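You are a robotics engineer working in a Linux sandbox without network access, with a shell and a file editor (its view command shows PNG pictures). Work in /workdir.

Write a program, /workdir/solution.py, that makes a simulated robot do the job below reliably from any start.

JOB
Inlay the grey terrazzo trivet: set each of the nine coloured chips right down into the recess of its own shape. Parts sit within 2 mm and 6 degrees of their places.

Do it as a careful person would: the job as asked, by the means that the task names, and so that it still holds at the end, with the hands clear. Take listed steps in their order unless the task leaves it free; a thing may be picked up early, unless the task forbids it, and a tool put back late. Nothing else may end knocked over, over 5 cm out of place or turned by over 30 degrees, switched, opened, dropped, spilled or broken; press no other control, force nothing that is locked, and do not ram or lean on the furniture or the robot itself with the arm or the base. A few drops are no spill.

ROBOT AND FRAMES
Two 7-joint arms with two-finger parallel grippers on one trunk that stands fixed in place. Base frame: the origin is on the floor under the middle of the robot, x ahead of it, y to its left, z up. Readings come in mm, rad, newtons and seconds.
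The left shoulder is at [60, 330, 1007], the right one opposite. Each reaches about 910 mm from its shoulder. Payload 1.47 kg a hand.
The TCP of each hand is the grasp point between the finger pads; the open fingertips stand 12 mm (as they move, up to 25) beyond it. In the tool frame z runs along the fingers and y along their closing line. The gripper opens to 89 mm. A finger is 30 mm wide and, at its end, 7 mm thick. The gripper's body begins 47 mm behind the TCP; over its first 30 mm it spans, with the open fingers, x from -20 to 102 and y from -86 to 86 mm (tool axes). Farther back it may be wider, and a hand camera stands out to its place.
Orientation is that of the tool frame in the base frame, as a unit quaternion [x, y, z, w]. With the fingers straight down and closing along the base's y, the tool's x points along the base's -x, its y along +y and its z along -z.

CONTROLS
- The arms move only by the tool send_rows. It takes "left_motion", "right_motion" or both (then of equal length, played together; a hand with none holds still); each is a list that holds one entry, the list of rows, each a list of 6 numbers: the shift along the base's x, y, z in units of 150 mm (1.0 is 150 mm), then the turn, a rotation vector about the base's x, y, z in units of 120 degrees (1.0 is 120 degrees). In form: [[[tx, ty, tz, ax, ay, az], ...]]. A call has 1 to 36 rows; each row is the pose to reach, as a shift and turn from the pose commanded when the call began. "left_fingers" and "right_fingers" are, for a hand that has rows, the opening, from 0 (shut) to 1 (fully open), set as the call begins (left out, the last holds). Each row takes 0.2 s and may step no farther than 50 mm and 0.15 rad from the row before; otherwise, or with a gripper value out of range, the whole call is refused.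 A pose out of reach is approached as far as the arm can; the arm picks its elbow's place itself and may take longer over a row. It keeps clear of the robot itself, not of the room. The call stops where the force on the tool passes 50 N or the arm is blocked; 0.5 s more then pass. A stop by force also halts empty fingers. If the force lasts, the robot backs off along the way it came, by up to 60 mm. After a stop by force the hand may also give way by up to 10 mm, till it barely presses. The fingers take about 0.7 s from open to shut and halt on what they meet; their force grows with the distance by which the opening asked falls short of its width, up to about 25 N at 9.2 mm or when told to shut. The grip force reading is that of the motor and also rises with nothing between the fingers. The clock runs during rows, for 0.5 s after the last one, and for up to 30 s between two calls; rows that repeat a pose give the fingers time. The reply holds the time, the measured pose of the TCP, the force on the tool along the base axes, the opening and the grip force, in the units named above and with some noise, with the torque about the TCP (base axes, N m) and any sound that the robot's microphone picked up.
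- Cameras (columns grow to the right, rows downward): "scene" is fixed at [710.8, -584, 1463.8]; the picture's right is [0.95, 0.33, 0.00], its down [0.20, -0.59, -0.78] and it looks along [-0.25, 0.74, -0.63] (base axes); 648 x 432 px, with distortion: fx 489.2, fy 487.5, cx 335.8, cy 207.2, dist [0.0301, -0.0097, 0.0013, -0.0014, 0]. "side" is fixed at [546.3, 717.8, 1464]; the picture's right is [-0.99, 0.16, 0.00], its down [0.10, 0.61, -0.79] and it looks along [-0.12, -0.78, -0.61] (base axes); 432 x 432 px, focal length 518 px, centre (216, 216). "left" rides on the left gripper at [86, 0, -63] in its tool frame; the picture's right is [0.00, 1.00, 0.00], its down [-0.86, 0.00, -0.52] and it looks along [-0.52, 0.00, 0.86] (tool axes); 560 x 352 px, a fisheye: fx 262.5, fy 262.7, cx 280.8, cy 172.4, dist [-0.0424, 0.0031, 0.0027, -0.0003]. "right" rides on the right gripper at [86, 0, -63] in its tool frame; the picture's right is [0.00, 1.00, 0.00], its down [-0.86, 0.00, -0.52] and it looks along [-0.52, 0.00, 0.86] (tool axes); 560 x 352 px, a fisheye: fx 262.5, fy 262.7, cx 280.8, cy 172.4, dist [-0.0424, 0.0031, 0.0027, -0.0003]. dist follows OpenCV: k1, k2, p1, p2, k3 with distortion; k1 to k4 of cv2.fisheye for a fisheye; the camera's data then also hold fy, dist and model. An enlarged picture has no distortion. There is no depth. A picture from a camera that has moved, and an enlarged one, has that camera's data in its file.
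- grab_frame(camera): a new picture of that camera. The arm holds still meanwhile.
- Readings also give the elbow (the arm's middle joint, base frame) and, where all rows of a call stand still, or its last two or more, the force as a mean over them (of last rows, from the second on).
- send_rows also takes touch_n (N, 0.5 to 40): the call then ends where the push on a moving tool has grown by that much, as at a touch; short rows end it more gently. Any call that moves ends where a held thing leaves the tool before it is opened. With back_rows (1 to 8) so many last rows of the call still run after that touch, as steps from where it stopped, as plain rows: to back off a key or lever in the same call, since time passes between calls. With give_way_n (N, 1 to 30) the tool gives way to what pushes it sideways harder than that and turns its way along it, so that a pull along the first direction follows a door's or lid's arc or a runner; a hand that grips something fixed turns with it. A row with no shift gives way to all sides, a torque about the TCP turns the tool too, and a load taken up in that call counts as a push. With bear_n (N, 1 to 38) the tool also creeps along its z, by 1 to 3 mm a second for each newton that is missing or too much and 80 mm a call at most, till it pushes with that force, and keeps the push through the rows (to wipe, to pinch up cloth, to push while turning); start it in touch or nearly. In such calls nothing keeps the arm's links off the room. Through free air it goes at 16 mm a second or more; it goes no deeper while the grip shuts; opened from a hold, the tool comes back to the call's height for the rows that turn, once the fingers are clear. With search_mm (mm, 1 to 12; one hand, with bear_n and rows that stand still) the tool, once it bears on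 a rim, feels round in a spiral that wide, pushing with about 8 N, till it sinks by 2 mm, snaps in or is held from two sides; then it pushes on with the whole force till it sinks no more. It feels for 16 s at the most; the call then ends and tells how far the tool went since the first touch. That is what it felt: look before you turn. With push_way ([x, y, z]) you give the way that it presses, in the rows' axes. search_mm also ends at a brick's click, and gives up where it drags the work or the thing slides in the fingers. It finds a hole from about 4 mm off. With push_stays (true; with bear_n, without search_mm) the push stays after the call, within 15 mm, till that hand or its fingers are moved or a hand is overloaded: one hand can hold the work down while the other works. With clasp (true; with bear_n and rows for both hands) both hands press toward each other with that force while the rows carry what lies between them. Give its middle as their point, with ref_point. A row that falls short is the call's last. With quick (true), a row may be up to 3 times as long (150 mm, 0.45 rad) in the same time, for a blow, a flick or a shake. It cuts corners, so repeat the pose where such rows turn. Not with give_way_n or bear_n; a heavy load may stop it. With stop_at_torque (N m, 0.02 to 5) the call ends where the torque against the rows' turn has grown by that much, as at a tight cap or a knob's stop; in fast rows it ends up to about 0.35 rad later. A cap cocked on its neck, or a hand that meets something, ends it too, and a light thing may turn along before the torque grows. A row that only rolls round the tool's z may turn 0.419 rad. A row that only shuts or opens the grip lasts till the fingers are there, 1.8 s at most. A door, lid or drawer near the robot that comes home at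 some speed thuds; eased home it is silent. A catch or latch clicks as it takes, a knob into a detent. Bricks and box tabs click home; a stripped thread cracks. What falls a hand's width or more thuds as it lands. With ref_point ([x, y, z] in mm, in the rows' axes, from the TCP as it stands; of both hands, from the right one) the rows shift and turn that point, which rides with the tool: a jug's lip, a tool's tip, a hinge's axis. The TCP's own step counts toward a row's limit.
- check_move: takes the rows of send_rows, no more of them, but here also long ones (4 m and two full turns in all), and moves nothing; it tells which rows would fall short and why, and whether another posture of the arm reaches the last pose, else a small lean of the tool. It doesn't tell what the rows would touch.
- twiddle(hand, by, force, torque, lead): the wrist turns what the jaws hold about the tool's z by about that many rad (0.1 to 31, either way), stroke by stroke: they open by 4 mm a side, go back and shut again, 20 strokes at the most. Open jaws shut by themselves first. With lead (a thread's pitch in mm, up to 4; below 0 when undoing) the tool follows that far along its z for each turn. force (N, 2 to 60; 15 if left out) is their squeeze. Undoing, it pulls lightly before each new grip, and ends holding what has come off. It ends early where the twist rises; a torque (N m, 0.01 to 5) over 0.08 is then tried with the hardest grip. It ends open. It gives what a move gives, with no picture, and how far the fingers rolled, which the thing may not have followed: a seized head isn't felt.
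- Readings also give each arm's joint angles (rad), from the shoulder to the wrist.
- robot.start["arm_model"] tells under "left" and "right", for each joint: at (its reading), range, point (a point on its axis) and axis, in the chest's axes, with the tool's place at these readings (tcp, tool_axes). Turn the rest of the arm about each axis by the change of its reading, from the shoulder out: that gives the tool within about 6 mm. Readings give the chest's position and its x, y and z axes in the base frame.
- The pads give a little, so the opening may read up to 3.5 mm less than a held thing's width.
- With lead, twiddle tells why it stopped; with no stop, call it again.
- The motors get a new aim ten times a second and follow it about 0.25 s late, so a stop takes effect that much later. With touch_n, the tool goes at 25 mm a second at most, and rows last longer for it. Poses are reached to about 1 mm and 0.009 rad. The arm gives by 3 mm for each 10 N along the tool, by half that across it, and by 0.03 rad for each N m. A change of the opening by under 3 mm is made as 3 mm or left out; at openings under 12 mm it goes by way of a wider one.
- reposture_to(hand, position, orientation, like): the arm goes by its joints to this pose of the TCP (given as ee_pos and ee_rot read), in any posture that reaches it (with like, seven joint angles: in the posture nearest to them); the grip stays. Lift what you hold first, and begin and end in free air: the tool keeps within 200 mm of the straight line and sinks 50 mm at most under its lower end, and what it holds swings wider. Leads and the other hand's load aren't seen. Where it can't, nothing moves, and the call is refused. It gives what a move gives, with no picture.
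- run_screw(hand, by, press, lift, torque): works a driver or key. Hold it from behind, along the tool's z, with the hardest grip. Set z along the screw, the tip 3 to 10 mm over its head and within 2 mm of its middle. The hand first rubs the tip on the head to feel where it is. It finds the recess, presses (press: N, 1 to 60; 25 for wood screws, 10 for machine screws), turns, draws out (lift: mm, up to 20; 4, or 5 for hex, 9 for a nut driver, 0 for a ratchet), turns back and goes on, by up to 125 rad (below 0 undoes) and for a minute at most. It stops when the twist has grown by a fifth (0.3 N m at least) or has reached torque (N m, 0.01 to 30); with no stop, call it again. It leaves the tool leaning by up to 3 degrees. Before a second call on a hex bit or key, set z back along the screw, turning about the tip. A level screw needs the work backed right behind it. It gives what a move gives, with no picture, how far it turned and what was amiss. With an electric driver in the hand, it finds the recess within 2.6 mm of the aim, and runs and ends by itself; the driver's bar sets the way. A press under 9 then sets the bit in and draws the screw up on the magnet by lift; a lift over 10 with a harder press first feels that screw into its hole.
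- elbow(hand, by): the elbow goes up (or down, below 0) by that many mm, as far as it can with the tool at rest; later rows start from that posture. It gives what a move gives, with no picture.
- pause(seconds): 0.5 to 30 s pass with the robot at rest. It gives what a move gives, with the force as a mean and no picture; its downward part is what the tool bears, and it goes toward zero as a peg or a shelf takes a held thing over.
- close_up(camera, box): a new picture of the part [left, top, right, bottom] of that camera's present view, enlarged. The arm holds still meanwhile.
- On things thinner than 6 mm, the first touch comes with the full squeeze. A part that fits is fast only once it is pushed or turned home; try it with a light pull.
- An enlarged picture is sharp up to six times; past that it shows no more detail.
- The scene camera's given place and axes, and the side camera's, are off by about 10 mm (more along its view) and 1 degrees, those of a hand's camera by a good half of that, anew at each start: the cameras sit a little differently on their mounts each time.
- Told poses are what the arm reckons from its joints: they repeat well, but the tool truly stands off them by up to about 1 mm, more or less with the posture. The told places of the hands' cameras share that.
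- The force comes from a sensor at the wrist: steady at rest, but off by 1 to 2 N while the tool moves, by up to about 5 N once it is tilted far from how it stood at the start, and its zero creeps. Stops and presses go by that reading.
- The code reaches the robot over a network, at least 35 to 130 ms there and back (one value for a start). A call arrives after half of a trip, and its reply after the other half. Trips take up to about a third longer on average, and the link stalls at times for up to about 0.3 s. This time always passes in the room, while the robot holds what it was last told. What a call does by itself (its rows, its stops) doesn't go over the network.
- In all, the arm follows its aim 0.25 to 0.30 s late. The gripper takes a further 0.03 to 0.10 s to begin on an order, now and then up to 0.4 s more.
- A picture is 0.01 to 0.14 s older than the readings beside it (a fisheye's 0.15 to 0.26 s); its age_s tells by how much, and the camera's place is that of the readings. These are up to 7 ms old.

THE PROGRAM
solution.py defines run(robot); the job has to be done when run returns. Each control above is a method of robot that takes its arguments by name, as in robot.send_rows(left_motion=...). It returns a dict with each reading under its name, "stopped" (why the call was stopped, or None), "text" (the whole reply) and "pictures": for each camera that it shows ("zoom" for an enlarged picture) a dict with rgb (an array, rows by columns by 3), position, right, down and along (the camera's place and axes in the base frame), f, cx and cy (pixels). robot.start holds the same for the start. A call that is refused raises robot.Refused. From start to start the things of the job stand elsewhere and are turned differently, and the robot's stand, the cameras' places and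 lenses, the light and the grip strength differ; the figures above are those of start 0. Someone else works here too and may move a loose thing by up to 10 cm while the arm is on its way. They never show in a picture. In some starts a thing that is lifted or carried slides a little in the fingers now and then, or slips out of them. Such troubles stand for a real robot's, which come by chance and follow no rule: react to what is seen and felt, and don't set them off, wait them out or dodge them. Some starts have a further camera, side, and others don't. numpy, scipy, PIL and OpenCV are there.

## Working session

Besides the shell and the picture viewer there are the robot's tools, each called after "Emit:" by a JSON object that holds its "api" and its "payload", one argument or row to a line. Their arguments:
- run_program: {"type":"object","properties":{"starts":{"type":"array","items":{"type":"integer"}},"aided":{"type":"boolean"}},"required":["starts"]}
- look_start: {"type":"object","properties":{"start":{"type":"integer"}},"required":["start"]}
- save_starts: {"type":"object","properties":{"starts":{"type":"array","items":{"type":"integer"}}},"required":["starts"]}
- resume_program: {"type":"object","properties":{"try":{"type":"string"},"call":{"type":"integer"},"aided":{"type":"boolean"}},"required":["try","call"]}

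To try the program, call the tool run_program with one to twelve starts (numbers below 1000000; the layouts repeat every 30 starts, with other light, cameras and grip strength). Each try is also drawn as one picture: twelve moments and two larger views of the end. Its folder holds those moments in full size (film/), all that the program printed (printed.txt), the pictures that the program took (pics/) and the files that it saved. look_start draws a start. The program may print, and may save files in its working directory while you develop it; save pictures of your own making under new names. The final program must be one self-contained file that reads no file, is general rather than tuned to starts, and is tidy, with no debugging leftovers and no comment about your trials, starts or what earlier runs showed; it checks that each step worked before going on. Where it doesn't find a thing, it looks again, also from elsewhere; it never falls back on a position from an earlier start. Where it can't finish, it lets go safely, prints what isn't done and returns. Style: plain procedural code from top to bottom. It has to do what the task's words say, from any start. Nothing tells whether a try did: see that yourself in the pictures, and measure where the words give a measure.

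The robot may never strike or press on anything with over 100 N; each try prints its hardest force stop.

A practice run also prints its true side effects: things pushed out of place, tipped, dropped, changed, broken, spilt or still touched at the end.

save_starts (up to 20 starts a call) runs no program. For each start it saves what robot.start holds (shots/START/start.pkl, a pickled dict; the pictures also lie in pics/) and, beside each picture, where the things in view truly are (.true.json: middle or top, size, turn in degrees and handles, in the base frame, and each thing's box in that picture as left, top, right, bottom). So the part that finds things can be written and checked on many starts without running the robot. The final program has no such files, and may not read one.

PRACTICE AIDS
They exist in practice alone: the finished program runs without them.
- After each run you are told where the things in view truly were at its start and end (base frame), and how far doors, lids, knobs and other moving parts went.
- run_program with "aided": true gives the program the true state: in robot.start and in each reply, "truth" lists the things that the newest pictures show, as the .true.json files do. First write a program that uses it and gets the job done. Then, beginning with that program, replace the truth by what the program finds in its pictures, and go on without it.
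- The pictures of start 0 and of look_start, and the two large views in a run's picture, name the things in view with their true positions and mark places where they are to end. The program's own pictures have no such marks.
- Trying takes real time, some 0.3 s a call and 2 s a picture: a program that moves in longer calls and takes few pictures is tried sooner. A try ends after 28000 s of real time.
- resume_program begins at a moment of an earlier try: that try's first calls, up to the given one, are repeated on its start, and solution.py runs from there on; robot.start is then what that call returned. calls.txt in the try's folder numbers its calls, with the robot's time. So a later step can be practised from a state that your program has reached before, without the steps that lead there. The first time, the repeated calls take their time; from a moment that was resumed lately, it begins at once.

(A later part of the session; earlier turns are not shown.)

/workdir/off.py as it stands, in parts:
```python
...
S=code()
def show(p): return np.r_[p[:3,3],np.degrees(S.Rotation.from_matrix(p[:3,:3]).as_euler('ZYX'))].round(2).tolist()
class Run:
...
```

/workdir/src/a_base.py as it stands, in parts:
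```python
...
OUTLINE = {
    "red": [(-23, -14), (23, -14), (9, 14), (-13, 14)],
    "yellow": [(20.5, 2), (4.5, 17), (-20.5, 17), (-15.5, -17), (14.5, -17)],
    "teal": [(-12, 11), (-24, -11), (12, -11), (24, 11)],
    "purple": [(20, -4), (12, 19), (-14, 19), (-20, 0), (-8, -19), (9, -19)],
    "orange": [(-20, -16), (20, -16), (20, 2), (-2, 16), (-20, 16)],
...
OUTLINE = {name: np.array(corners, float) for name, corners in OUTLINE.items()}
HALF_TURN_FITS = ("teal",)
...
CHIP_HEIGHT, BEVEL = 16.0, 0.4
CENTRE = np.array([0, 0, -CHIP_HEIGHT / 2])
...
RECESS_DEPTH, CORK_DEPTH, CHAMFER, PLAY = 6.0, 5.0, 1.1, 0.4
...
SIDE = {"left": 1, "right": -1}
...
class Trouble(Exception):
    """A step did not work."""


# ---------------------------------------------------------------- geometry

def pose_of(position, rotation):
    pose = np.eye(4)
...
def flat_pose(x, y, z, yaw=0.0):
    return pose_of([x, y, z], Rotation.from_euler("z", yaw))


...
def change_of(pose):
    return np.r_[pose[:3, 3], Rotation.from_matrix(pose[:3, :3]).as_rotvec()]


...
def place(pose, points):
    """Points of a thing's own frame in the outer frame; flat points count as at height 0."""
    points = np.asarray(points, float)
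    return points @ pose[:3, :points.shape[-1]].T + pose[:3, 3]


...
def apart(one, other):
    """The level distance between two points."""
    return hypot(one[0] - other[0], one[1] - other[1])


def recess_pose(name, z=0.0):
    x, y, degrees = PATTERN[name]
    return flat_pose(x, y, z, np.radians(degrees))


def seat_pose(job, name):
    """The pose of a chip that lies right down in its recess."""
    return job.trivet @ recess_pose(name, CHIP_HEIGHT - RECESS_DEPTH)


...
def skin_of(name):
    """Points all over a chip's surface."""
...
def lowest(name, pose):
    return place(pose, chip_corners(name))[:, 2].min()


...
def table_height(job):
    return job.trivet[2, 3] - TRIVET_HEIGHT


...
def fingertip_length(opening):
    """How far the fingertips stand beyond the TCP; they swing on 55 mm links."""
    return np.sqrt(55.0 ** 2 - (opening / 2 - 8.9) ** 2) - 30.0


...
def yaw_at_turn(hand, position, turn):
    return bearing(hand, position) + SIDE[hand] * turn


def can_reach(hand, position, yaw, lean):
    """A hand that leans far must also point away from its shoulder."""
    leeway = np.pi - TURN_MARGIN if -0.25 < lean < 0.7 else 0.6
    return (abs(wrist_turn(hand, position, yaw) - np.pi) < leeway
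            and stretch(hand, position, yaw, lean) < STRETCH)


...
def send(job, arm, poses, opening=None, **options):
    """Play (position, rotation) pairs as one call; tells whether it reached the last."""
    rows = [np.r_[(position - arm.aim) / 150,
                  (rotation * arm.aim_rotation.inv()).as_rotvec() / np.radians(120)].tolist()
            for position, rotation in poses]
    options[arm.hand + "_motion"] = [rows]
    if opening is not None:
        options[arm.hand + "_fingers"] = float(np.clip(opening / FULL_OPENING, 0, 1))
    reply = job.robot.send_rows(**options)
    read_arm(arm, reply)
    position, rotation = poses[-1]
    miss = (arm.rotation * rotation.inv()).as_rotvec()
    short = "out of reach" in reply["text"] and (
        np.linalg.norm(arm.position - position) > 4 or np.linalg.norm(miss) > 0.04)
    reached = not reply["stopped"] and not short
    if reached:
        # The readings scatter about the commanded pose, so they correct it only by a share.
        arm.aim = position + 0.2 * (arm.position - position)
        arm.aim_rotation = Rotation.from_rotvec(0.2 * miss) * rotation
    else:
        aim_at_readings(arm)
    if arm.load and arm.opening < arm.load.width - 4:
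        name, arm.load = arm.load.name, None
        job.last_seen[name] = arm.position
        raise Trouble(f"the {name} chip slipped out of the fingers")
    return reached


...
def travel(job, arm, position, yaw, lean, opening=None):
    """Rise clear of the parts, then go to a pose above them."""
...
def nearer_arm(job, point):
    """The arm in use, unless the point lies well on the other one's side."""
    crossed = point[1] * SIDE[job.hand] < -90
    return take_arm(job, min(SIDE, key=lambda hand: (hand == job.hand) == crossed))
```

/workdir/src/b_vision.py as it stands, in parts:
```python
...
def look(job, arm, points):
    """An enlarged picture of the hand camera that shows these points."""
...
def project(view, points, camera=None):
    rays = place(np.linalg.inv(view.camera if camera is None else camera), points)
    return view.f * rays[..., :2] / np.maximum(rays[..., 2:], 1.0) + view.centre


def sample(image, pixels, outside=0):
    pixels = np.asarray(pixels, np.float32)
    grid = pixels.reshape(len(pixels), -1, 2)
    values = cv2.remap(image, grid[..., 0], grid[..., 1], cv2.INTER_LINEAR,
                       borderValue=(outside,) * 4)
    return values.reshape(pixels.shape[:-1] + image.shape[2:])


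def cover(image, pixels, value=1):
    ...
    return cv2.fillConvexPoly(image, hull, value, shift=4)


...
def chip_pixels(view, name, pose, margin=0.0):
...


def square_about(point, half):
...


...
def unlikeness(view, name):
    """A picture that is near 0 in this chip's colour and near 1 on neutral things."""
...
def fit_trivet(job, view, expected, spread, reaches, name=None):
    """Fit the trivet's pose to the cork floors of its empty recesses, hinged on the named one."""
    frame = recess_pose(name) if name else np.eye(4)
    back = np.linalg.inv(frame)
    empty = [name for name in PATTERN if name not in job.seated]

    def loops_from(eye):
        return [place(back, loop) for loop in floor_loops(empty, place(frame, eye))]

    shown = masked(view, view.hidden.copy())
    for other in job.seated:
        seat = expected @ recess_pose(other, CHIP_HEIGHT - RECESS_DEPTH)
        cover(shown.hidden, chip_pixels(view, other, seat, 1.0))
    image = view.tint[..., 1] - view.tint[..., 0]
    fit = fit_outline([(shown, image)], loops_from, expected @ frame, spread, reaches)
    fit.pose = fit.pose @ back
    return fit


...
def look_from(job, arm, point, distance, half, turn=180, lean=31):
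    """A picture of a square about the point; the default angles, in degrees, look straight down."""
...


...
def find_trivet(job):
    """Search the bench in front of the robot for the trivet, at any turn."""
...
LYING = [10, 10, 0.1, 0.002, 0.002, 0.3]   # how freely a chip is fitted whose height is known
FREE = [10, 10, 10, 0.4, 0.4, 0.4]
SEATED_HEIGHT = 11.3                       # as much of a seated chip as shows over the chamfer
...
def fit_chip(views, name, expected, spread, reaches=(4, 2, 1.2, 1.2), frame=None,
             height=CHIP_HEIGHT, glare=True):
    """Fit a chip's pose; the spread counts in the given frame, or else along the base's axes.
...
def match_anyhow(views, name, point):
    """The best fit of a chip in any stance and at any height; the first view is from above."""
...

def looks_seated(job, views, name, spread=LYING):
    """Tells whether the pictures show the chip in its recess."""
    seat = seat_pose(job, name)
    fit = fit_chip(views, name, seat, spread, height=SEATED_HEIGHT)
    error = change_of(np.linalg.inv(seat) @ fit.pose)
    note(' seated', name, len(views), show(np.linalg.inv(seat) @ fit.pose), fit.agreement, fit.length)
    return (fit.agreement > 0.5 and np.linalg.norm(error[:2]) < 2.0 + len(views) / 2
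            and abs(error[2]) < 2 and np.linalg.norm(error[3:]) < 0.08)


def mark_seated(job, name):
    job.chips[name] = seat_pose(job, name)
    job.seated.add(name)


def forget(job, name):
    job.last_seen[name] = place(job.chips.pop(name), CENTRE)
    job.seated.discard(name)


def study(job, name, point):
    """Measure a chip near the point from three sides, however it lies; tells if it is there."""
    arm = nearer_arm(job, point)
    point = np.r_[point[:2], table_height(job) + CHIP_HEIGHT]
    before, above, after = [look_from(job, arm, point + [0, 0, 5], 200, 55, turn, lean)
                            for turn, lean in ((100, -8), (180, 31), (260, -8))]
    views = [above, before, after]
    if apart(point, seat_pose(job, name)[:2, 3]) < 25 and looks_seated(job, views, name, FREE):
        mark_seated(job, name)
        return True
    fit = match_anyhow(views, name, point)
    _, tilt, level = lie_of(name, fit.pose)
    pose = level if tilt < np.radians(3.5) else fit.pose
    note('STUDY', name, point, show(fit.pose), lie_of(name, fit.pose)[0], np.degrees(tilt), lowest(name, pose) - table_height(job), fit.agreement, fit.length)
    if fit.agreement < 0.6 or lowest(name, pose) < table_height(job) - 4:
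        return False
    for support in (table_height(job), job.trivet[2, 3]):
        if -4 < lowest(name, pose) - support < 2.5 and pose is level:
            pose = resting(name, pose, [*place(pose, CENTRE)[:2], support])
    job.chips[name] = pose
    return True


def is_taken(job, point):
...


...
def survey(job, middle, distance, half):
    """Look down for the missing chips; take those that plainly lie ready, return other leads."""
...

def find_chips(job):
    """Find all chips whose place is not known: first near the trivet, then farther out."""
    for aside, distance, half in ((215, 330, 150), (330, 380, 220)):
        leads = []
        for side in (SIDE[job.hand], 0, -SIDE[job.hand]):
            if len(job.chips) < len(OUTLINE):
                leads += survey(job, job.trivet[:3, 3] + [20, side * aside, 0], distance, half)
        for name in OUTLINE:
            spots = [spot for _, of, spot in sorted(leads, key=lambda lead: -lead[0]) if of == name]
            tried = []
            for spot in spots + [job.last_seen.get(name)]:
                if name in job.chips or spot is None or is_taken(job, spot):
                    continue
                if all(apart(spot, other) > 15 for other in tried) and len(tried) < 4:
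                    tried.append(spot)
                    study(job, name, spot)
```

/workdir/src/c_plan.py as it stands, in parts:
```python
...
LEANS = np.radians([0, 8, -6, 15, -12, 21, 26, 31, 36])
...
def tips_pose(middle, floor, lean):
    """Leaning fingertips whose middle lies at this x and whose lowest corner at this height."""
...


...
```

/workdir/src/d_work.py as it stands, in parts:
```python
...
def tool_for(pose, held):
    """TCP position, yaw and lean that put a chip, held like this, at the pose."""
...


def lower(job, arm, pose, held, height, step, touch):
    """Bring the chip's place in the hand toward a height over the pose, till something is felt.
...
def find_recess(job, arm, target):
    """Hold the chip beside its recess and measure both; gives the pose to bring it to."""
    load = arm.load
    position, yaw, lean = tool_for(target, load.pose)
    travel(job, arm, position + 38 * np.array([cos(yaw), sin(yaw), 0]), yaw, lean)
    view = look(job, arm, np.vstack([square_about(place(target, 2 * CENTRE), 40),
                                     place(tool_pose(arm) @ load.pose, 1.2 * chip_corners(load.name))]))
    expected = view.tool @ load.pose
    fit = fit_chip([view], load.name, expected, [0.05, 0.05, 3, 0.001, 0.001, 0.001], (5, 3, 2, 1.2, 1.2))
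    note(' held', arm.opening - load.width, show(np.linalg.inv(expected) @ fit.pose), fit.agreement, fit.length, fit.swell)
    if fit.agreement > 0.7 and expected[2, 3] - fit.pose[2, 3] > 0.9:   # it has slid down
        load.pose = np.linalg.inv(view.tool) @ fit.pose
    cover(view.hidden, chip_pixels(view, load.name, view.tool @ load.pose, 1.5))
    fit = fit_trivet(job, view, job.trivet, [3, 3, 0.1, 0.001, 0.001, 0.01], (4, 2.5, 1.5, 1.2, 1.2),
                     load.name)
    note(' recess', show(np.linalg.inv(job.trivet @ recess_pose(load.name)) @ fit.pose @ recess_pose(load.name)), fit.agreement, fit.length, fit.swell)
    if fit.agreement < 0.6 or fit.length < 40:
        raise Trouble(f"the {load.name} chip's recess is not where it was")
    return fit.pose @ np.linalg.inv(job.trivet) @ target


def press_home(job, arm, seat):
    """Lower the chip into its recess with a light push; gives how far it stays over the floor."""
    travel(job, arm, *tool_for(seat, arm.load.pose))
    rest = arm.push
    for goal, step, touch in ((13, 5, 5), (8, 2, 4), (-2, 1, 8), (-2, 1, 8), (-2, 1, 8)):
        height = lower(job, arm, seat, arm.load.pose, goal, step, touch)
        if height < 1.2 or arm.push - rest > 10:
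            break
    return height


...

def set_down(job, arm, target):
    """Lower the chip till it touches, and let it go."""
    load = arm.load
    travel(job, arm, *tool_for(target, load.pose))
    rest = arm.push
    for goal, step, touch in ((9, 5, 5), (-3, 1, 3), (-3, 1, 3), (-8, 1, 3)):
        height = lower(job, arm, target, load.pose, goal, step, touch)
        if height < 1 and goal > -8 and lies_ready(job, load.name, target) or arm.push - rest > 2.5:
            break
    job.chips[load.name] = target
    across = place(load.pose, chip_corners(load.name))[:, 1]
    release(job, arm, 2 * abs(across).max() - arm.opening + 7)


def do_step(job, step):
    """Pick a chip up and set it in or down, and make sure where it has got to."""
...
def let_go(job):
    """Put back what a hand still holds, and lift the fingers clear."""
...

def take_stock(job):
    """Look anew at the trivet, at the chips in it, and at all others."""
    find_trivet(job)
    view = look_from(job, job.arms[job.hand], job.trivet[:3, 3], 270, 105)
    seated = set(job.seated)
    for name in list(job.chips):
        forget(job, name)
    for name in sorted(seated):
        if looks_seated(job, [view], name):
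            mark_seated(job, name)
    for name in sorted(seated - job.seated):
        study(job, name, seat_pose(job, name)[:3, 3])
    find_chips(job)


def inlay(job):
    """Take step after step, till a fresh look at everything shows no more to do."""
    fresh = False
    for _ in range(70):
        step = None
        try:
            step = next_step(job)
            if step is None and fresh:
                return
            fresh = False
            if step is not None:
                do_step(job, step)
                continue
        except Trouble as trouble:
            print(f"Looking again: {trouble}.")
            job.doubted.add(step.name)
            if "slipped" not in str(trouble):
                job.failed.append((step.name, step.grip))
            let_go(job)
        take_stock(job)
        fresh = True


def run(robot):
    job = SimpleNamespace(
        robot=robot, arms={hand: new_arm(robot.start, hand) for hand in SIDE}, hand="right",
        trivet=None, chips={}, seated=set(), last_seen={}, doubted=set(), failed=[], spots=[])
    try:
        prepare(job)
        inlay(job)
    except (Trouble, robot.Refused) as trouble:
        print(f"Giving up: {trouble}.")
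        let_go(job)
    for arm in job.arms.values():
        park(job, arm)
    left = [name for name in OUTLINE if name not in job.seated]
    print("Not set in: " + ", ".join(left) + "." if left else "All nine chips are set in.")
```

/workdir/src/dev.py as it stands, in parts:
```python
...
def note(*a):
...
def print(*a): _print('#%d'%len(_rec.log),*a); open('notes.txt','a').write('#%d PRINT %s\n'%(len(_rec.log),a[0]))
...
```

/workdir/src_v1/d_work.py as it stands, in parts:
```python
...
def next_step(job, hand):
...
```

View /workdir/v/a.png

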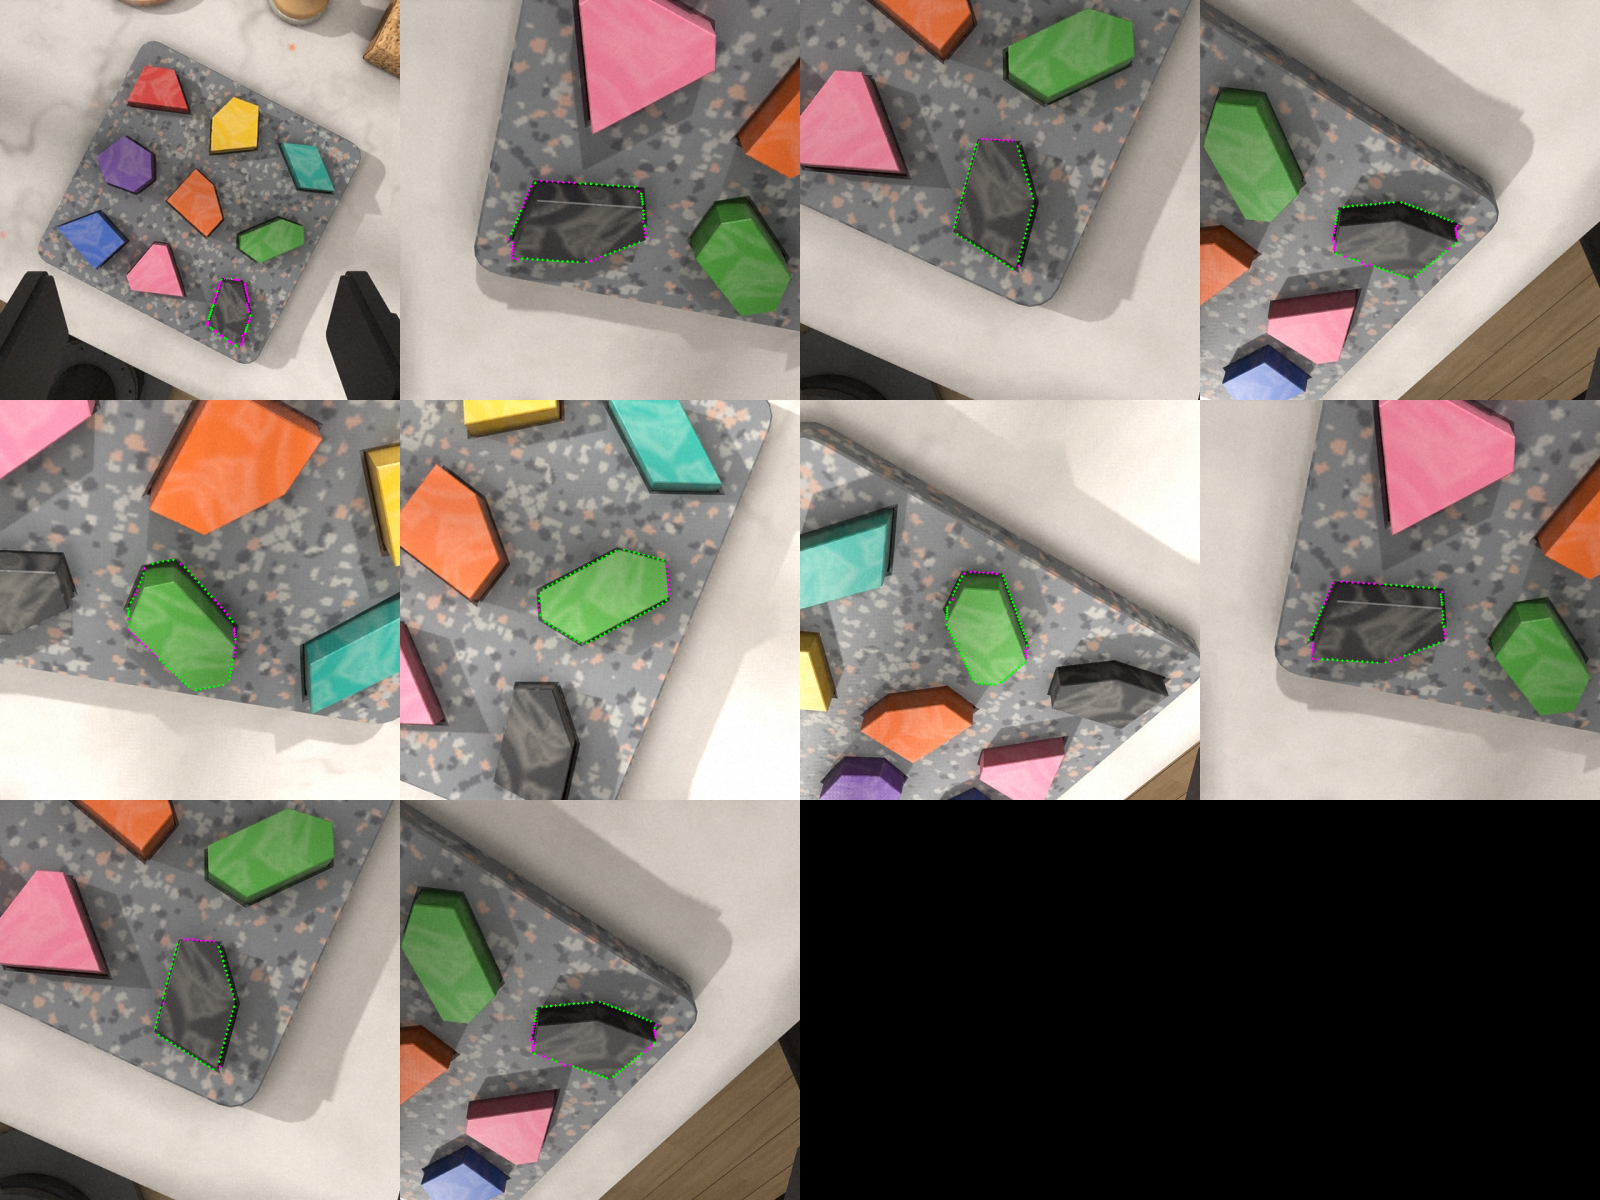

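```bash
cd /workdir; python3 - <<'E'
def rep(a,b):
    global s
    assert s.count(a)==1,(s.count(a),a)
    s=s.replace(a,b)
s=open('src/b_vision.py').read()
rep('''    for other in job.seated:
        seat = expected @ recess_pose(other, CHIP_HEIGHT - RECESS_DEPTH)
        cover(shown.hidden, chip_pixels(view, other, seat, 1.0))
''','''    for other, pose in job.chips.items():
        if other in job.seated:
            pose = expected @ recess_pose(other, CHIP_HEIGHT - RECESS_DEPTH)
        cover(shown.hidden, chip_pixels(view, other, pose, 1.0))
''')
a=s.index('def looks_seated'); b=s.index('def mark_seated')
s=s[:a]+'''def is_near(name, pose, seat, shift, turn):
    """Tells whether a chip lies about at its seat, seen from above."""
    offset = np.linalg.inv(seat) @ pose
    twists = [offset] + [offset @ flat_pose(0, 0, 0, np.pi)] * (name in HALF_TURN_FITS)
    return (hypot(*offset[:2, 3]) < shift and offset[2, 3] < RECESS_DEPTH + 3
            and min(np.linalg.norm(change_of(twist)[3:]) for twist in twists) < turn)


def looks_seated(view, name, seat):
    fit = fit_chip([view], name, seat, LYING, height=SEATED_HEIGHT)
    note(' seated', name, show(np.linalg.inv(seat) @ fit.pose), fit.agreement, fit.length)
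    return fit.agreement > 0.55 and is_near(name, fit.pose, seat, 2.0, 0.06)


def looks_empty(job, view, name):
    """Tells whether a recess shows its cork floor."""
    floor = skin_of(name) * [0.6, 0.6, 0]
    pixels = project(view, place(job.trivet @ recess_pose(name, -CORK_DEPTH), floor))
    note(' cork', name, (sample(unlikeness(view, "cork"), pixels, 1) < 0.4).mean())
    return (sample(unlikeness(view, "cork"), pixels, 1) < 0.4).mean() > 0.3


'''+s[b:]
rep('''    if apart(point, seat_pose(job, name)[:2, 3]) < 25 and looks_seated(job, views, name, FREE):
        mark_seated(job, name)
        return True
    fit = match_anyhow(views, name, point)
''','''    fit, seat = match_anyhow(views, name, point), seat_pose(job, name)
''')
rep('''    if fit.agreement < 0.6 or lowest(name, pose) < table_height(job) - 4:
        return False
''','''    if fit.agreement < 0.55 or lowest(name, pose) < table_height(job) - 4:
        # A chip that is sunk in its recess shows too little of its outline.
        if (apart(point, seat[:2, 3]) > 25 or looks_empty(job, above, name)
                or not any(looks_seated(view, name, seat) for view in views)):
            return False
        pose = seat
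''')
a=s.index('def find_chips')
s=s[:a]+'''def follow_leads(job, name, leads):
    """Study the likeliest places of a missing chip, till it is found."""
    last, tried = job.last_seen.get(name), []
    leads = [(score, spot) for score, of, spot in leads
             if of == name and -135 < spot[0] - job.trivet[0, 3] < 175]
    if last is not None:
        leads = [(score - apart(spot, last) / 500, spot) for score, spot in leads] + [(0.2, last)]
    for _, spot in sorted(leads, key=lambda lead: 0.2 * is_taken(job, lead[1]) - lead[0]):
        if len(tried) < 4 and all(apart(spot, other) > 15 for other in tried):
            tried.append(spot)
            if study(job, name, spot):
                return


def find_chips(job):
    """Find all chips whose place is not known: first near the trivet, then farther out."""
    for aside, distance, half in ((215, 330, 150), (330, 380, 220)):
        leads = []
        for side in (SIDE[job.hand], 0, -SIDE[job.hand]):
            if len(job.chips) < len(OUTLINE):
                leads += survey(job, job.trivet[:3, 3] + [20, side * aside, 0], distance, half)
        for name in OUTLINE:
            if name not in job.chips:
                follow_leads(job, name, leads)
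'''
open('src/b_vision.py','w').write(s)

s=open('src/d_work.py').read()
a=s.index('def press_home'); b=s.index('def set_down')
s=s[:a]+'''def press_home(job, arm, seat, held):
    """Lower a chip, or the fingertips on it, with a light push; gives how high it stays."""
    travel(job, arm, *tool_for(seat, held))
    rest = arm.push
    for goal, step, touch in ((13, 5, 5), (8, 2, 4), (-2.5, 1, 8), (-2.5, 1, 8), (-2.5, 1, 8)):
        height = lower(job, arm, seat, held, goal, step, touch)
        if height < 1.2 or arm.push - rest > 10:
            break
    return height


def tamp(job, name):
    """Press on a chip at its recess with the closed fingertips, and feel if it is right down."""
    arm = nearer_arm(job, job.chips[name][:3, 3])
    seat = seat_pose(job, name)
    point, yaw = seat[:3, 3], yaw_at_turn(arm.hand, seat[:3, 3], np.pi)
    lean = next((lean for lean in LEANS if can_reach(arm.hand, point + [0, 0, 40], yaw, lean)), 0.6)
    tool = (flat_pose(*point, yaw) @ tips_pose(-11 * np.sign(lean), 0, lean)
            @ flat_pose(0, 0, -fingertip_length(0)))
    held = np.linalg.inv(tool) @ seat
    job.tamped.add(name)
    travel(job, arm, *tool_for(seat, held), opening=0)
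    height = press_home(job, arm, seat, held)
    note('TAMP', name, height, np.degrees(lean))
    if height > 2.2 or looks_empty(job, look_from(job, arm, point, 200, 50), name):
        raise Trouble(f"the {name} chip is not right down")
    mark_seated(job, name)


def set_in(job, arm, name, target):
    """Set the held chip into its recess; where feel and sight leave a doubt, tamp it."""
    for _ in range(2):
        seat = find_recess(job, arm, target)
        height = press_home(job, arm, seat, arm.load.pose)
        if height < RECESS_DEPTH - 2:
            break
    if height > RECESS_DEPTH + 2:
        raise Trouble(f"something lies in the way of the {name} chip")
    job.chips[name] = seat
    release(job, arm, 7)
    view = look(job, arm, square_about(place(seat, CENTRE), 45))
    if height < 1.5 and looks_seated(view, name, seat):
        mark_seated(job, name)
    else:
        tamp(job, name)


'''+s[b:]
rep('''    if fit.agreement < 0.6 or fit.length < 40:''','''    if fit.agreement < 0.5 or fit.length < 40:''')
rep('''    forget(job, name)


def release''','''    forget(job, name)
    job.tamped.discard(name)


def release''')
a=s.index('def take_stock'); b=s.index('def run(')
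s=s[:a]+'''def take_stock(job):
    """Look anew at the trivet, at the chips in it, and at all others."""
    for name in set(job.chips) - job.seated:
        forget(job, name)
    find_trivet(job)
    view = look_from(job, job.arms[job.hand], job.trivet[:3, 3], 270, 105)
    for name in sorted(job.seated):
        mark_seated(job, name)
        if looks_empty(job, view, name):
            forget(job, name)
    find_chips(job)


def work_on(job):
    """Take steps as long as there are any; tells whether there was one."""
    busy = False
    while job.steps_left > 0:
        job.steps_left -= 1
        near = [name for name, pose in job.chips.items() if name not in job.seated | job.tamped
                and is_near(name, pose, seat_pose(job, name), 4, 0.2)]
        step = None if near else next_step(job)
        if not near and step is None:
            break
        busy, name = True, near[0] if near else step.name
        try:
            tamp(job, name) if near else do_step(job, step)
        except Trouble as trouble:
            print(f"Looking again: {trouble}.")
            job.doubted.add(name)
            if step and not isinstance(trouble, Slip):
                job.failed.append((name, step.grip))
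            let_go(job)
            break
    return busy


'''+s[b:]
rep('''        inlay(job)
''','''        work_on(job)
        take_stock(job)
        while work_on(job):
            take_stock(job)
''')
rep('''doubted=set(), failed=[], spots=[])''','''doubted=set(), tamped=set(), failed=[],
        spots=[], steps_left=80)''')
open('src/d_work.py','w').write(s)
s=open('src/a_base.py').read()
rep('''    """A step did not work."""
''','''    """A step did not work."""


class Slip(Trouble):
    """A chip has left the fingers."""
''')
rep('''raise Trouble(f"the {name} chip slipped''','''raise Slip(f"the {name} chip slipped''')
open('src/a_base.py','w').write(s)
E
cat > t7.py <<'E'
from off import *
import sys
# cork share for empty / filled recesses in the overviews
for d in sys.argv[1:]:
    R=Run(d)
    for L in R.looks:
        if L['by'][1]=='take_stock' or (L['by'][1]=='calibrate' and L['arm']['top'] is not None):
            v=R.view(L); out=[]
            T={t['name']:t for t in R.log[L['call']-1][2]['truth']}
            for n in S.OUTLINE:
                floor = S.skin_of(n) * [0.6, 0.6, 0]
                px = S.project(v, S.place(v.job.trivet @ S.recess_pose(n, -5), floor))
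                t=T.get(n+' chip'); ins=t and abs(t['centre'][2]-866)<1 and t['tilt']<3
                out.append('%s%s%.2f'%(n[:3],'*' if ins else ' ',(S.sample(S.unlikeness(v,'cork'),px,1)<.4).mean()))
            print(d[-8:],L['call'],*out)
E
./build.sh; python3 t7.py runs/012*
```

```text
2_start1 176 red*0.00 yel*0.00 tea*0.00 pur 1.00 ora 1.00 gre*0.00 blu*0.00 pin*0.00 bla*0.00
2_start1 210 red*0.00 yel*0.00 tea*0.00 pur 1.00 ora 1.00 gre*0.00 blu*0.00 pin*0.00 bla*0.00
2_start1 274 red*0.00 yel*0.00 tea*0.00 pur*0.00 ora*0.00 gre*0.00 blu*0.00 pin*0.00 bla*0.00
_start11 218 red*0.00 yel*0.00 tea*0.00 pur*0.00 ora*0.13 gre*0.00 blu*0.00 pin*0.00 bla*0.00
2_start2 69 red 1.00 yel 1.00 tea 1.00 pur 0.90 ora 1.00 gre 1.00 blu 1.00 pin*0.00 bla 1.00
2_start2 170 red*0.00 yel*0.00 tea 1.00 pur 1.00 ora 0.23 gre*0.00 blu 1.00 pin*0.00 bla*0.00
2_start2 265 red*0.00 yel*0.00 tea 1.00 pur*0.00 ora 1.00 gre*0.00 blu*0.00 pin*0.00 bla*0.00
2_start2 372 red*0.00 yel*0.00 tea 1.00 pur*0.00 ora 1.00 gre*0.00 blu*0.00 pin*0.00 bla*0.00
2_start2 494 red*0.00 yel*0.00 tea*0.00 pur*0.00 ora*0.00 gre*0.00 blu*0.00 pin*0.00 bla*0.00
2_start2 561 red*0.00 yel*0.00 tea*0.00 pur*0.00 ora*0.00 gre*0.00 blu*0.00 pin*0.00 bla*0.00
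2_start7 176 red*0.00 yel*0.00 tea 1.00 pur 1.00 ora 1.00 gre*0.00 blu*0.00 pin 1.00 bla*0.00
2_start7 208 red*0.00 yel*0.00 tea 1.00 pur 1.00 ora 1.00 gre*0.00 blu*0.00 pin 1.00 bla*0.00
2_start7 248 red*0.00 yel*0.00 tea 1.00 pur 1.00 ora 1.00 gre*0.00 blu*0.00 pin*0.00 bla*0.00
2_start7 340 red*0.00 yel*0.00 tea*0.00 pur*0.00 ora*0.00 gre*0.00 blu*0.00 pin*0.00 bla*0.00
```

```bash
cd /workdir; ls; wc -l src/*; cat src/a_base.py
```

```text
__pycache__
ba.pkl
ba.py
bacam.pkl
batcp.pkl
build.sh
explore_head.py
lib.py
off.py
pics
plan0.py
recfit.py
runs
shapes.py
shots
solution.py
src
src_v1
start0
t1.py
t2.py
t3.py
t4.py
t5.py
t6.py
t7.py
v
  408 src/a_base.py
  548 src/b_vision.py
  222 src/c_plan.py
  248 src/d_work.py
   59 src/dev.py
   26 src/t_survey.py
 1511 total
"""Inlay the terrazzo trivet: set each of the nine chips down into its own recess.

The hand cameras are calibrated on the trivet.  Chips and recesses are measured by fitting
their outlines to enlarged pictures.  Each chip is gripped, measured again in the fingers,
lowered into its recess by feel, and checked.  A chip that no single grip can bring to its
recess is first set down on a free spot of the table; one that has tumbled is rolled upright.
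After any mishap, and at the end, the trivet and all chips are looked at anew.
Lengths are in mm, angles in rad, and a pose is a 4 x 4 matrix.
"""
from contextlib import suppress
from functools import cache
from itertools import product
from math import atan2, cos, hypot, sin
from types import SimpleNamespace

import cv2
import numpy as np
from scipy.optimize import least_squares
from scipy.spatial.transform import Rotation

# ---------------------------------------------------------------- the parts

# A chip's frame lies in the middle of its top face; its outline runs anticlockwise.
OUTLINE = {
    "red": [(-23, -14), (23, -14), (9, 14), (-13, 14)],
    "yellow": [(20.5, 2), (4.5, 17), (-20.5, 17), (-15.5, -17), (14.5, -17)],
    "teal": [(-12, 11), (-24, -11), (12, -11), (24, 11)],
    "purple": [(20, -4), (12, 19), (-14, 19), (-20, 0), (-8, -19), (9, -19)],
    "orange": [(-20, -16), (20, -16), (20, 2), (-2, 16), (-20, 16)],
    "green": [(20, -12), (25, 0), (12, 12), (-21, 12), (-25, 3), (-16, -12)],
    "blue": [(-21, -15), (9, -15), (21, 15), (-21, 15)],
    "pink": [(22, 8), (17, 18), (-22, 18), (-5, -18), (5, -18)],
    "black": [(23, -1), (20, 13), (-15, 13), (-23, -13), (3, -13)],
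}
OUTLINE = {name: np.array(corners, float) for name, corners in OUTLINE.items()}
HALF_TURN_FITS = ("teal",)

# The trivet's pattern: x, y and degrees of each recess, from the middle of its top face.
PATTERN = {
    "red": (63.2, 66.1, -70), "yellow": (63.7, 2.6, 25), "teal": (61.0, -60.7, 50),
    "purple": (-0.5, 60.3, -25), "orange": (-0.1, -1.6, -105), "green": (0.3, -61.0, -40),
    "blue": (-59.2, 61.3, 70), "pink": (-59.0, 4.6, 110), "black": (-62.4, -60.5, 10),
}

# Colours against neutral grey, as log(red / green) and log(blue / green).
TINT = {
    "red": (1.0, 0.0), "yellow": (0.22, -1.1), "teal": (-0.85, -0.07), "purple": (0.38, 0.7),
    "orange": (0.5, -0.4), "green": (-0.5, -0.7), "blue": (-0.42, 0.6), "pink": (0.5, 0.17),
    "black": (0.0, 0.0), "cork": (0.28, -0.48),
}

CHIP_HEIGHT, BEVEL = 16.0, 0.4
CENTRE = np.array([0, 0, -CHIP_HEIGHT / 2])
UPRIGHT, UPSIDE_DOWN, FIRST_SIDE = range(3)   # the face that a chip lies on
TRIVET_HALF, TRIVET_HEIGHT = 96.0, 14.0
RECESS_DEPTH, CORK_DEPTH, CHAMFER, PLAY = 6.0, 5.0, 1.1, 0.4

# ---------------------------------------------------------------- the robot

SIDE = {"left": 1, "right": -1}
SHOULDER = {hand: np.array([60.0, 330.0 * side, 1007.0]) for hand, side in SIDE.items()}
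WRIST_BACK, WRIST_ASIDE = 246.8, 76.0   # the wrist's middle, seen from the TCP
STRETCH = 636.0                         # farthest that the wrist is taken from the shoulder
TURN_MARGIN = np.radians(30)            # kept from the ends of the last joint
FINGER_HALF, FINGER_THICK, FULL_OPENING = 15.0, 7.0, 88.8
MOUNT = np.array([[0, -0.8558, -0.5173, 86], [1, 0, 0, 0],
                  [0, -0.5173, 0.8558, -63], [0, 0, 0, 1.0]])   # a hand camera, as drawn


class Trouble(Exception):
    """A step did not work."""


class Slip(Trouble):
    """A chip has left the fingers."""


# ---------------------------------------------------------------- geometry

def pose_of(position, rotation):
    pose = np.eye(4)
    pose[:3, :3], pose[:3, 3] = rotation.as_matrix(), position
    return pose


def flat_pose(x, y, z, yaw=0.0):
    return pose_of([x, y, z], Rotation.from_euler("z", yaw))


def small_pose(change):
    return pose_of(change[:3], Rotation.from_rotvec(change[3:6]))


def change_of(pose):
    return np.r_[pose[:3, 3], Rotation.from_matrix(pose[:3, :3]).as_rotvec()]


def yaw_of(pose):
    return np.arctan2(pose[1, 0], pose[0, 0])


def wrap(angle):
    return (angle + np.pi) % (2 * np.pi) - np.pi


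def place(pose, points):
    """Points of a thing's own frame in the outer frame; flat points count as at height 0."""
    points = np.asarray(points, float)
    return points @ pose[:3, :points.shape[-1]].T + pose[:3, 3]


def at_height(outline, z):
    return np.c_[outline, np.full(len(outline), z)]


def rectangle(x0, x1, y0, y1):
    return np.array([(x0, y0), (x1, y0), (x1, y1), (x0, y1)], float)


def sides_of(outline):
    """Outward normals of an anticlockwise outline's sides, and their distances from 0."""
    along = np.roll(outline, -1, 0) - outline
    normals = np.c_[along[:, 1], -along[:, 0]] / np.linalg.norm(along, axis=1)[:, None]
    return normals, (normals * outline).sum(1)


def grown(outline, by):
    normals, _ = sides_of(outline)
    before = np.roll(normals, 1, 0)
    return outline + by * (normals + before) / (1 + (normals * before).sum(1))[:, None]


def apart(one, other):
    """The level distance between two points."""
    return hypot(one[0] - other[0], one[1] - other[1])


def recess_pose(name, z=0.0):
    x, y, degrees = PATTERN[name]
    return flat_pose(x, y, z, np.radians(degrees))


def seat_pose(job, name):
    """The pose of a chip that lies right down in its recess."""
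    return job.trivet @ recess_pose(name, CHIP_HEIGHT - RECESS_DEPTH)


def chip_corners(name, height=CHIP_HEIGHT):
    full, inner = OUTLINE[name], grown(OUTLINE[name], -BEVEL)
    return np.vstack([at_height(inner, 0), at_height(full, -BEVEL),
                      at_height(full, BEVEL - height), at_height(inner, -height)])


@cache
def skin_of(name):
    """Points all over a chip's surface."""
    outline = OUTLINE[name]
    rim = np.vstack(np.linspace(outline, np.roll(outline, -1, 0), 24, endpoint=False))
    walls = [at_height(rim, z) for z in np.linspace(-CHIP_HEIGHT, 0, 9)]
    faces = [at_height(share * rim, z) for share in (0.2, 0.4, 0.6, 0.8) for z in (-CHIP_HEIGHT, 0)]
    return np.vstack(walls + faces)


def lowest(name, pose):
    return place(pose, chip_corners(name))[:, 2].min()


def resting(name, pose, point):
    """The chip's pose, shifted so that it rests with its centre over the point."""
    centre = place(pose, CENTRE)
    return flat_pose(*(np.asarray(point) - [*centre[:2], lowest(name, pose)])) @ pose


def rolled(name, side, angle):
    """A chip upside down with that side toward +x, then rolled over that side by the angle."""
    x, y = sides_of(OUTLINE[name])[0][side]
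    pose = pose_of([0, 0, 0], Rotation.from_euler("YXZ", [angle, np.pi, -atan2(y, x)]))
    return resting(name, pose, [0, 0, 0])


def lie_of(name, pose):
    """The face that a chip most nearly lies on, its tilt, and its pose without that tilt."""
    normals = np.vstack([[0, 0, -1], [0, 0, 1], at_height(sides_of(OUTLINE[name])[0], 0)])
    normals = normals @ pose[:3, :3].T
    face = int(normals[:, 2].argmin())
    tilt = np.arccos(min(-normals[face, 2], 1.0))
    axis = np.cross(normals[face], [0, 0, -1]) / np.sinc(tilt / np.pi)
    centre = place(pose, CENTRE)
    return face, tilt, pose_of(centre, Rotation.from_rotvec(axis)) @ flat_pose(*-centre) @ pose


def table_height(job):
    return job.trivet[2, 3] - TRIVET_HEIGHT


def lies_ready(job, name, pose):
    """Tells whether a chip lies upright and flat on the table."""
    return pose[2, 2] > 0.9999 and abs(lowest(name, pose) - table_height(job)) < 1


def set_top(job, height):
    """Each arm reckons heights a little differently; carry all parts to this one's level."""
    shift = height - job.trivet[2, 3]
    for pose in (job.trivet, *job.chips.values()):
        pose[2, 3] += shift


# ---------------------------------------------------------------- moving an arm

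def tool_rotation(yaw, lean):
    """Fingers down, then leant about the closing line toward the camera's side, and turned."""
    return Rotation.from_euler("ZY", [yaw, lean + np.pi])


def tool_angles(matrix):
    """The yaw and lean that come nearest to a tool's orientation."""
    return atan2(-matrix[0, 1], matrix[1, 1]), atan2(matrix[2, 0], -matrix[2, 2])


def fingertip_length(opening):
    """How far the fingertips stand beyond the TCP; they swing on 55 mm links."""
    return np.sqrt(55.0 ** 2 - (opening / 2 - 8.9) ** 2) - 30.0


def stretch(hand, position, yaw, lean):
    """The distance of the wrist from the shoulder."""
    dx, dy, dz = SHOULDER[hand] - position
    ahead, aside = dx * cos(yaw) + dy * sin(yaw), dy * cos(yaw) - dx * sin(yaw)
    x, z = dz * sin(lean) - ahead * cos(lean), -ahead * sin(lean) - dz * cos(lean)
    return hypot(hypot(x, aside) - WRIST_ASIDE, z + WRIST_BACK)


def within_reach(hand, position, yaw, lean):
    """The position, drawn level toward the shoulder as far as needed."""
    position = np.array(position, float)
    for _ in range(200):
        if stretch(hand, position, yaw, lean) <= STRETCH + 4:
            break
        position[:2] += 0.004 * (SHOULDER[hand] - position)[:2]
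    return position


def bearing(hand, position):
    return atan2(position[1] - SHOULDER[hand][1], position[0] - SHOULDER[hand][0])


def wrist_turn(hand, position, yaw):
    """How far the last joint stands from the end of its one turn, for a tool at this yaw."""
    return SIDE[hand] * (yaw - bearing(hand, position)) % (2 * np.pi)


def yaw_at_turn(hand, position, turn):
    return bearing(hand, position) + SIDE[hand] * turn


def can_reach(hand, position, yaw, lean):
    """A hand that leans far must also point away from its shoulder."""
    leeway = np.pi - TURN_MARGIN if -0.25 < lean < 0.7 else 0.6
    return (abs(wrist_turn(hand, position, yaw) - np.pi) < leeway
            and stretch(hand, position, yaw, lean) < STRETCH)


def read_arm(arm, reply):
    arm.position = np.array(reply[arm.hand + "_ee_pos"], float)
    arm.rotation = Rotation.from_quat(reply[arm.hand + "_ee_rot"])
    arm.opening = reply[arm.hand + "_grip_width"]
    arm.push = reply[arm.hand + "_force"][2]
    arm.joints = reply[arm.hand + "_joint angles"]


def aim_at_readings(arm):
    """Take the measured pose for the commanded one, as the robot does after a stop."""
    arm.aim, arm.aim_rotation = arm.position.copy(), arm.rotation
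    yaw, arm.lean = tool_angles(arm.rotation.as_matrix())
    about = yaw_at_turn(arm.hand, arm.position, arm.joints[6] + np.pi)
    arm.yaw = about + wrap(yaw - about)


def new_arm(start, hand):
    arm = SimpleNamespace(hand=hand, lens=start["pictures"][hand], mount=MOUNT.copy(),
                          grey=np.zeros(2), top=None, parked=False, load=None)
    read_arm(arm, start)
    aim_at_readings(arm)
    return arm


def tool_pose(arm):
    return pose_of(arm.position, arm.rotation)


def send(job, arm, poses, opening=None, **options):
    """Play (position, rotation) pairs as one call; tells whether it reached the last."""
    rows = [np.r_[(position - arm.aim) / 150,
                  (rotation * arm.aim_rotation.inv()).as_rotvec() / np.radians(120)].tolist()
            for position, rotation in poses]
    options[arm.hand + "_motion"] = [rows]
    if opening is not None:
        options[arm.hand + "_fingers"] = float(np.clip(opening / FULL_OPENING, 0, 1))
    reply = job.robot.send_rows(**options)
    read_arm(arm, reply)
    position, rotation = poses[-1]
    miss = (arm.rotation * rotation.inv()).as_rotvec()
    short = "out of reach" in reply["text"] and (
        np.linalg.norm(arm.position - position) > 4 or np.linalg.norm(miss) > 0.04)
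    reached = not reply["stopped"] and not short
    if reached:
        # The readings scatter about the commanded pose, so they correct it only by a share.
        arm.aim = position + 0.2 * (arm.position - position)
        arm.aim_rotation = Rotation.from_rotvec(0.2 * miss) * rotation
    else:
        aim_at_readings(arm)
    if arm.load and arm.opening < arm.load.width - 4:
        name, arm.load = arm.load.name, None
        job.last_seen[name] = arm.position
        raise Slip(f"the {name} chip slipped out of the fingers")
    return reached


def move(job, arm, position, yaw=None, lean=None, step=40.0, opening=None, **options):
    """Go in a line, within reach and the way round that the wrist allows."""
    yaw = arm.yaw if yaw is None else yaw_at_turn(
        arm.hand, position, wrist_turn(arm.hand, position, yaw))
    lean = arm.lean if lean is None else lean
    begin, end = np.r_[arm.aim, arm.yaw, arm.lean], np.r_[position, yaw, lean]
    askew = (arm.aim_rotation * tool_rotation(arm.yaw, arm.lean).inv()).as_rotvec()
    count = 1 + int(max(np.linalg.norm((end - begin)[:3]) / step,
                        (np.linalg.norm((end - begin)[3:]) + np.linalg.norm(askew)) / 0.12))
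    shares = np.arange(1, count + 1) / count
    per_call = 18 if abs(yaw - arm.yaw) > 2.4 else 33
    arm.parked = False
    for first in range(0, count, per_call):
        poses = []
        for share in shares[first:first + per_call]:
            way = begin + share * (end - begin)
            rotation = Rotation.from_rotvec((1 - share) * askew) * tool_rotation(*way[3:])
            poses.append((within_reach(arm.hand, way[:3], *way[3:]), rotation))
        if share == 1:
            poses += [poses[-1]] * 2
        arm.yaw, arm.lean = way[3:]
        if not send(job, arm, poses, opening if first == 0 else None, **options):
            return False
    return True


def set_fingers(job, arm, opening):
    send(job, arm, [(arm.aim, arm.aim_rotation)] * 5, opening)


def travel_height(job, arm, lean):
    """TCP height at which the fingertips and a held chip pass over the parts."""
    hang = 25 * cos(lean) + FINGER_HALF * abs(sin(lean))
    if arm.load:
        held = pose_of([0, 0, 0], tool_rotation(0, lean)) @ arm.load.pose
        hang = max(hang, -lowest(arm.load.name, held))
    tops = [place(pose, chip_corners(name))[:, 2].max() for name, pose in job.chips.items()]
    seated_top = job.trivet[2, 3] + CHIP_HEIGHT - RECESS_DEPTH
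    return max(seated_top, *tops, -np.inf) + (9 if arm.load else 20) + hang


def rise(job, arm):
    clear = travel_height(job, arm, arm.lean)
    if arm.aim[2] < clear - 2:
        move(job, arm, [*arm.aim[:2], clear], step=15)


def travel(job, arm, position, yaw, lean, opening=None):
    """Rise clear of the parts, then go to a pose above them."""
    if job.trivet is not None:
        rise(job, arm)
        position = [*position[:2], max(position[2], travel_height(job, arm, lean))]
    if not move(job, arm, position, yaw, lean, step=30, opening=opening):
        raise Trouble(f"the {arm.hand} hand was stopped on its way")


def park(job, arm):
    """Take a hand up and back, out of the other's way, and set its elbow upright again."""
    if arm.parked:
        return
    home, turn = SHOULDER[arm.hand] + [340, 130 * SIDE[arm.hand], 90], np.radians(150)
    if arm.aim[2] < home[2] - 60:
        move(job, arm, [*arm.aim[:2], home[2] - 60], step=25)
    yaw = yaw_at_turn(arm.hand, home, turn)
    move(job, arm, home, yaw, 0.0)
    if abs(arm.joints[2]) > 0.25:
        upright = [-SIDE[arm.hand] * bearing(arm.hand, home), -0.4, 0, 2.0, 0, 1.5, turn - np.pi]
        with suppress(job.robot.Refused):
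            read_arm(arm, job.robot.reposture_to(
                hand=arm.hand, position=home.tolist(), like=[float(angle) for angle in upright],
                orientation=tool_rotation(yaw, 0).as_quat().tolist()))
            aim_at_readings(arm)
    arm.parked = True


def take_arm(job, hand):
    """Make room for this hand, and return it."""
    for arm in job.arms.values():
        if arm.hand != hand or abs(arm.joints[2]) > 0.7:
            park(job, arm)
    job.hand, arm = hand, job.arms[hand]
    if arm.top is not None:
        set_top(job, arm.top)
    return arm


def nearer_arm(job, point):
    """The arm in use, unless the point lies well on the other one's side."""
    crossed = point[1] * SIDE[job.hand] < -90
    return take_arm(job, min(SIDE, key=lambda hand: (hand == job.hand) == crossed))
```

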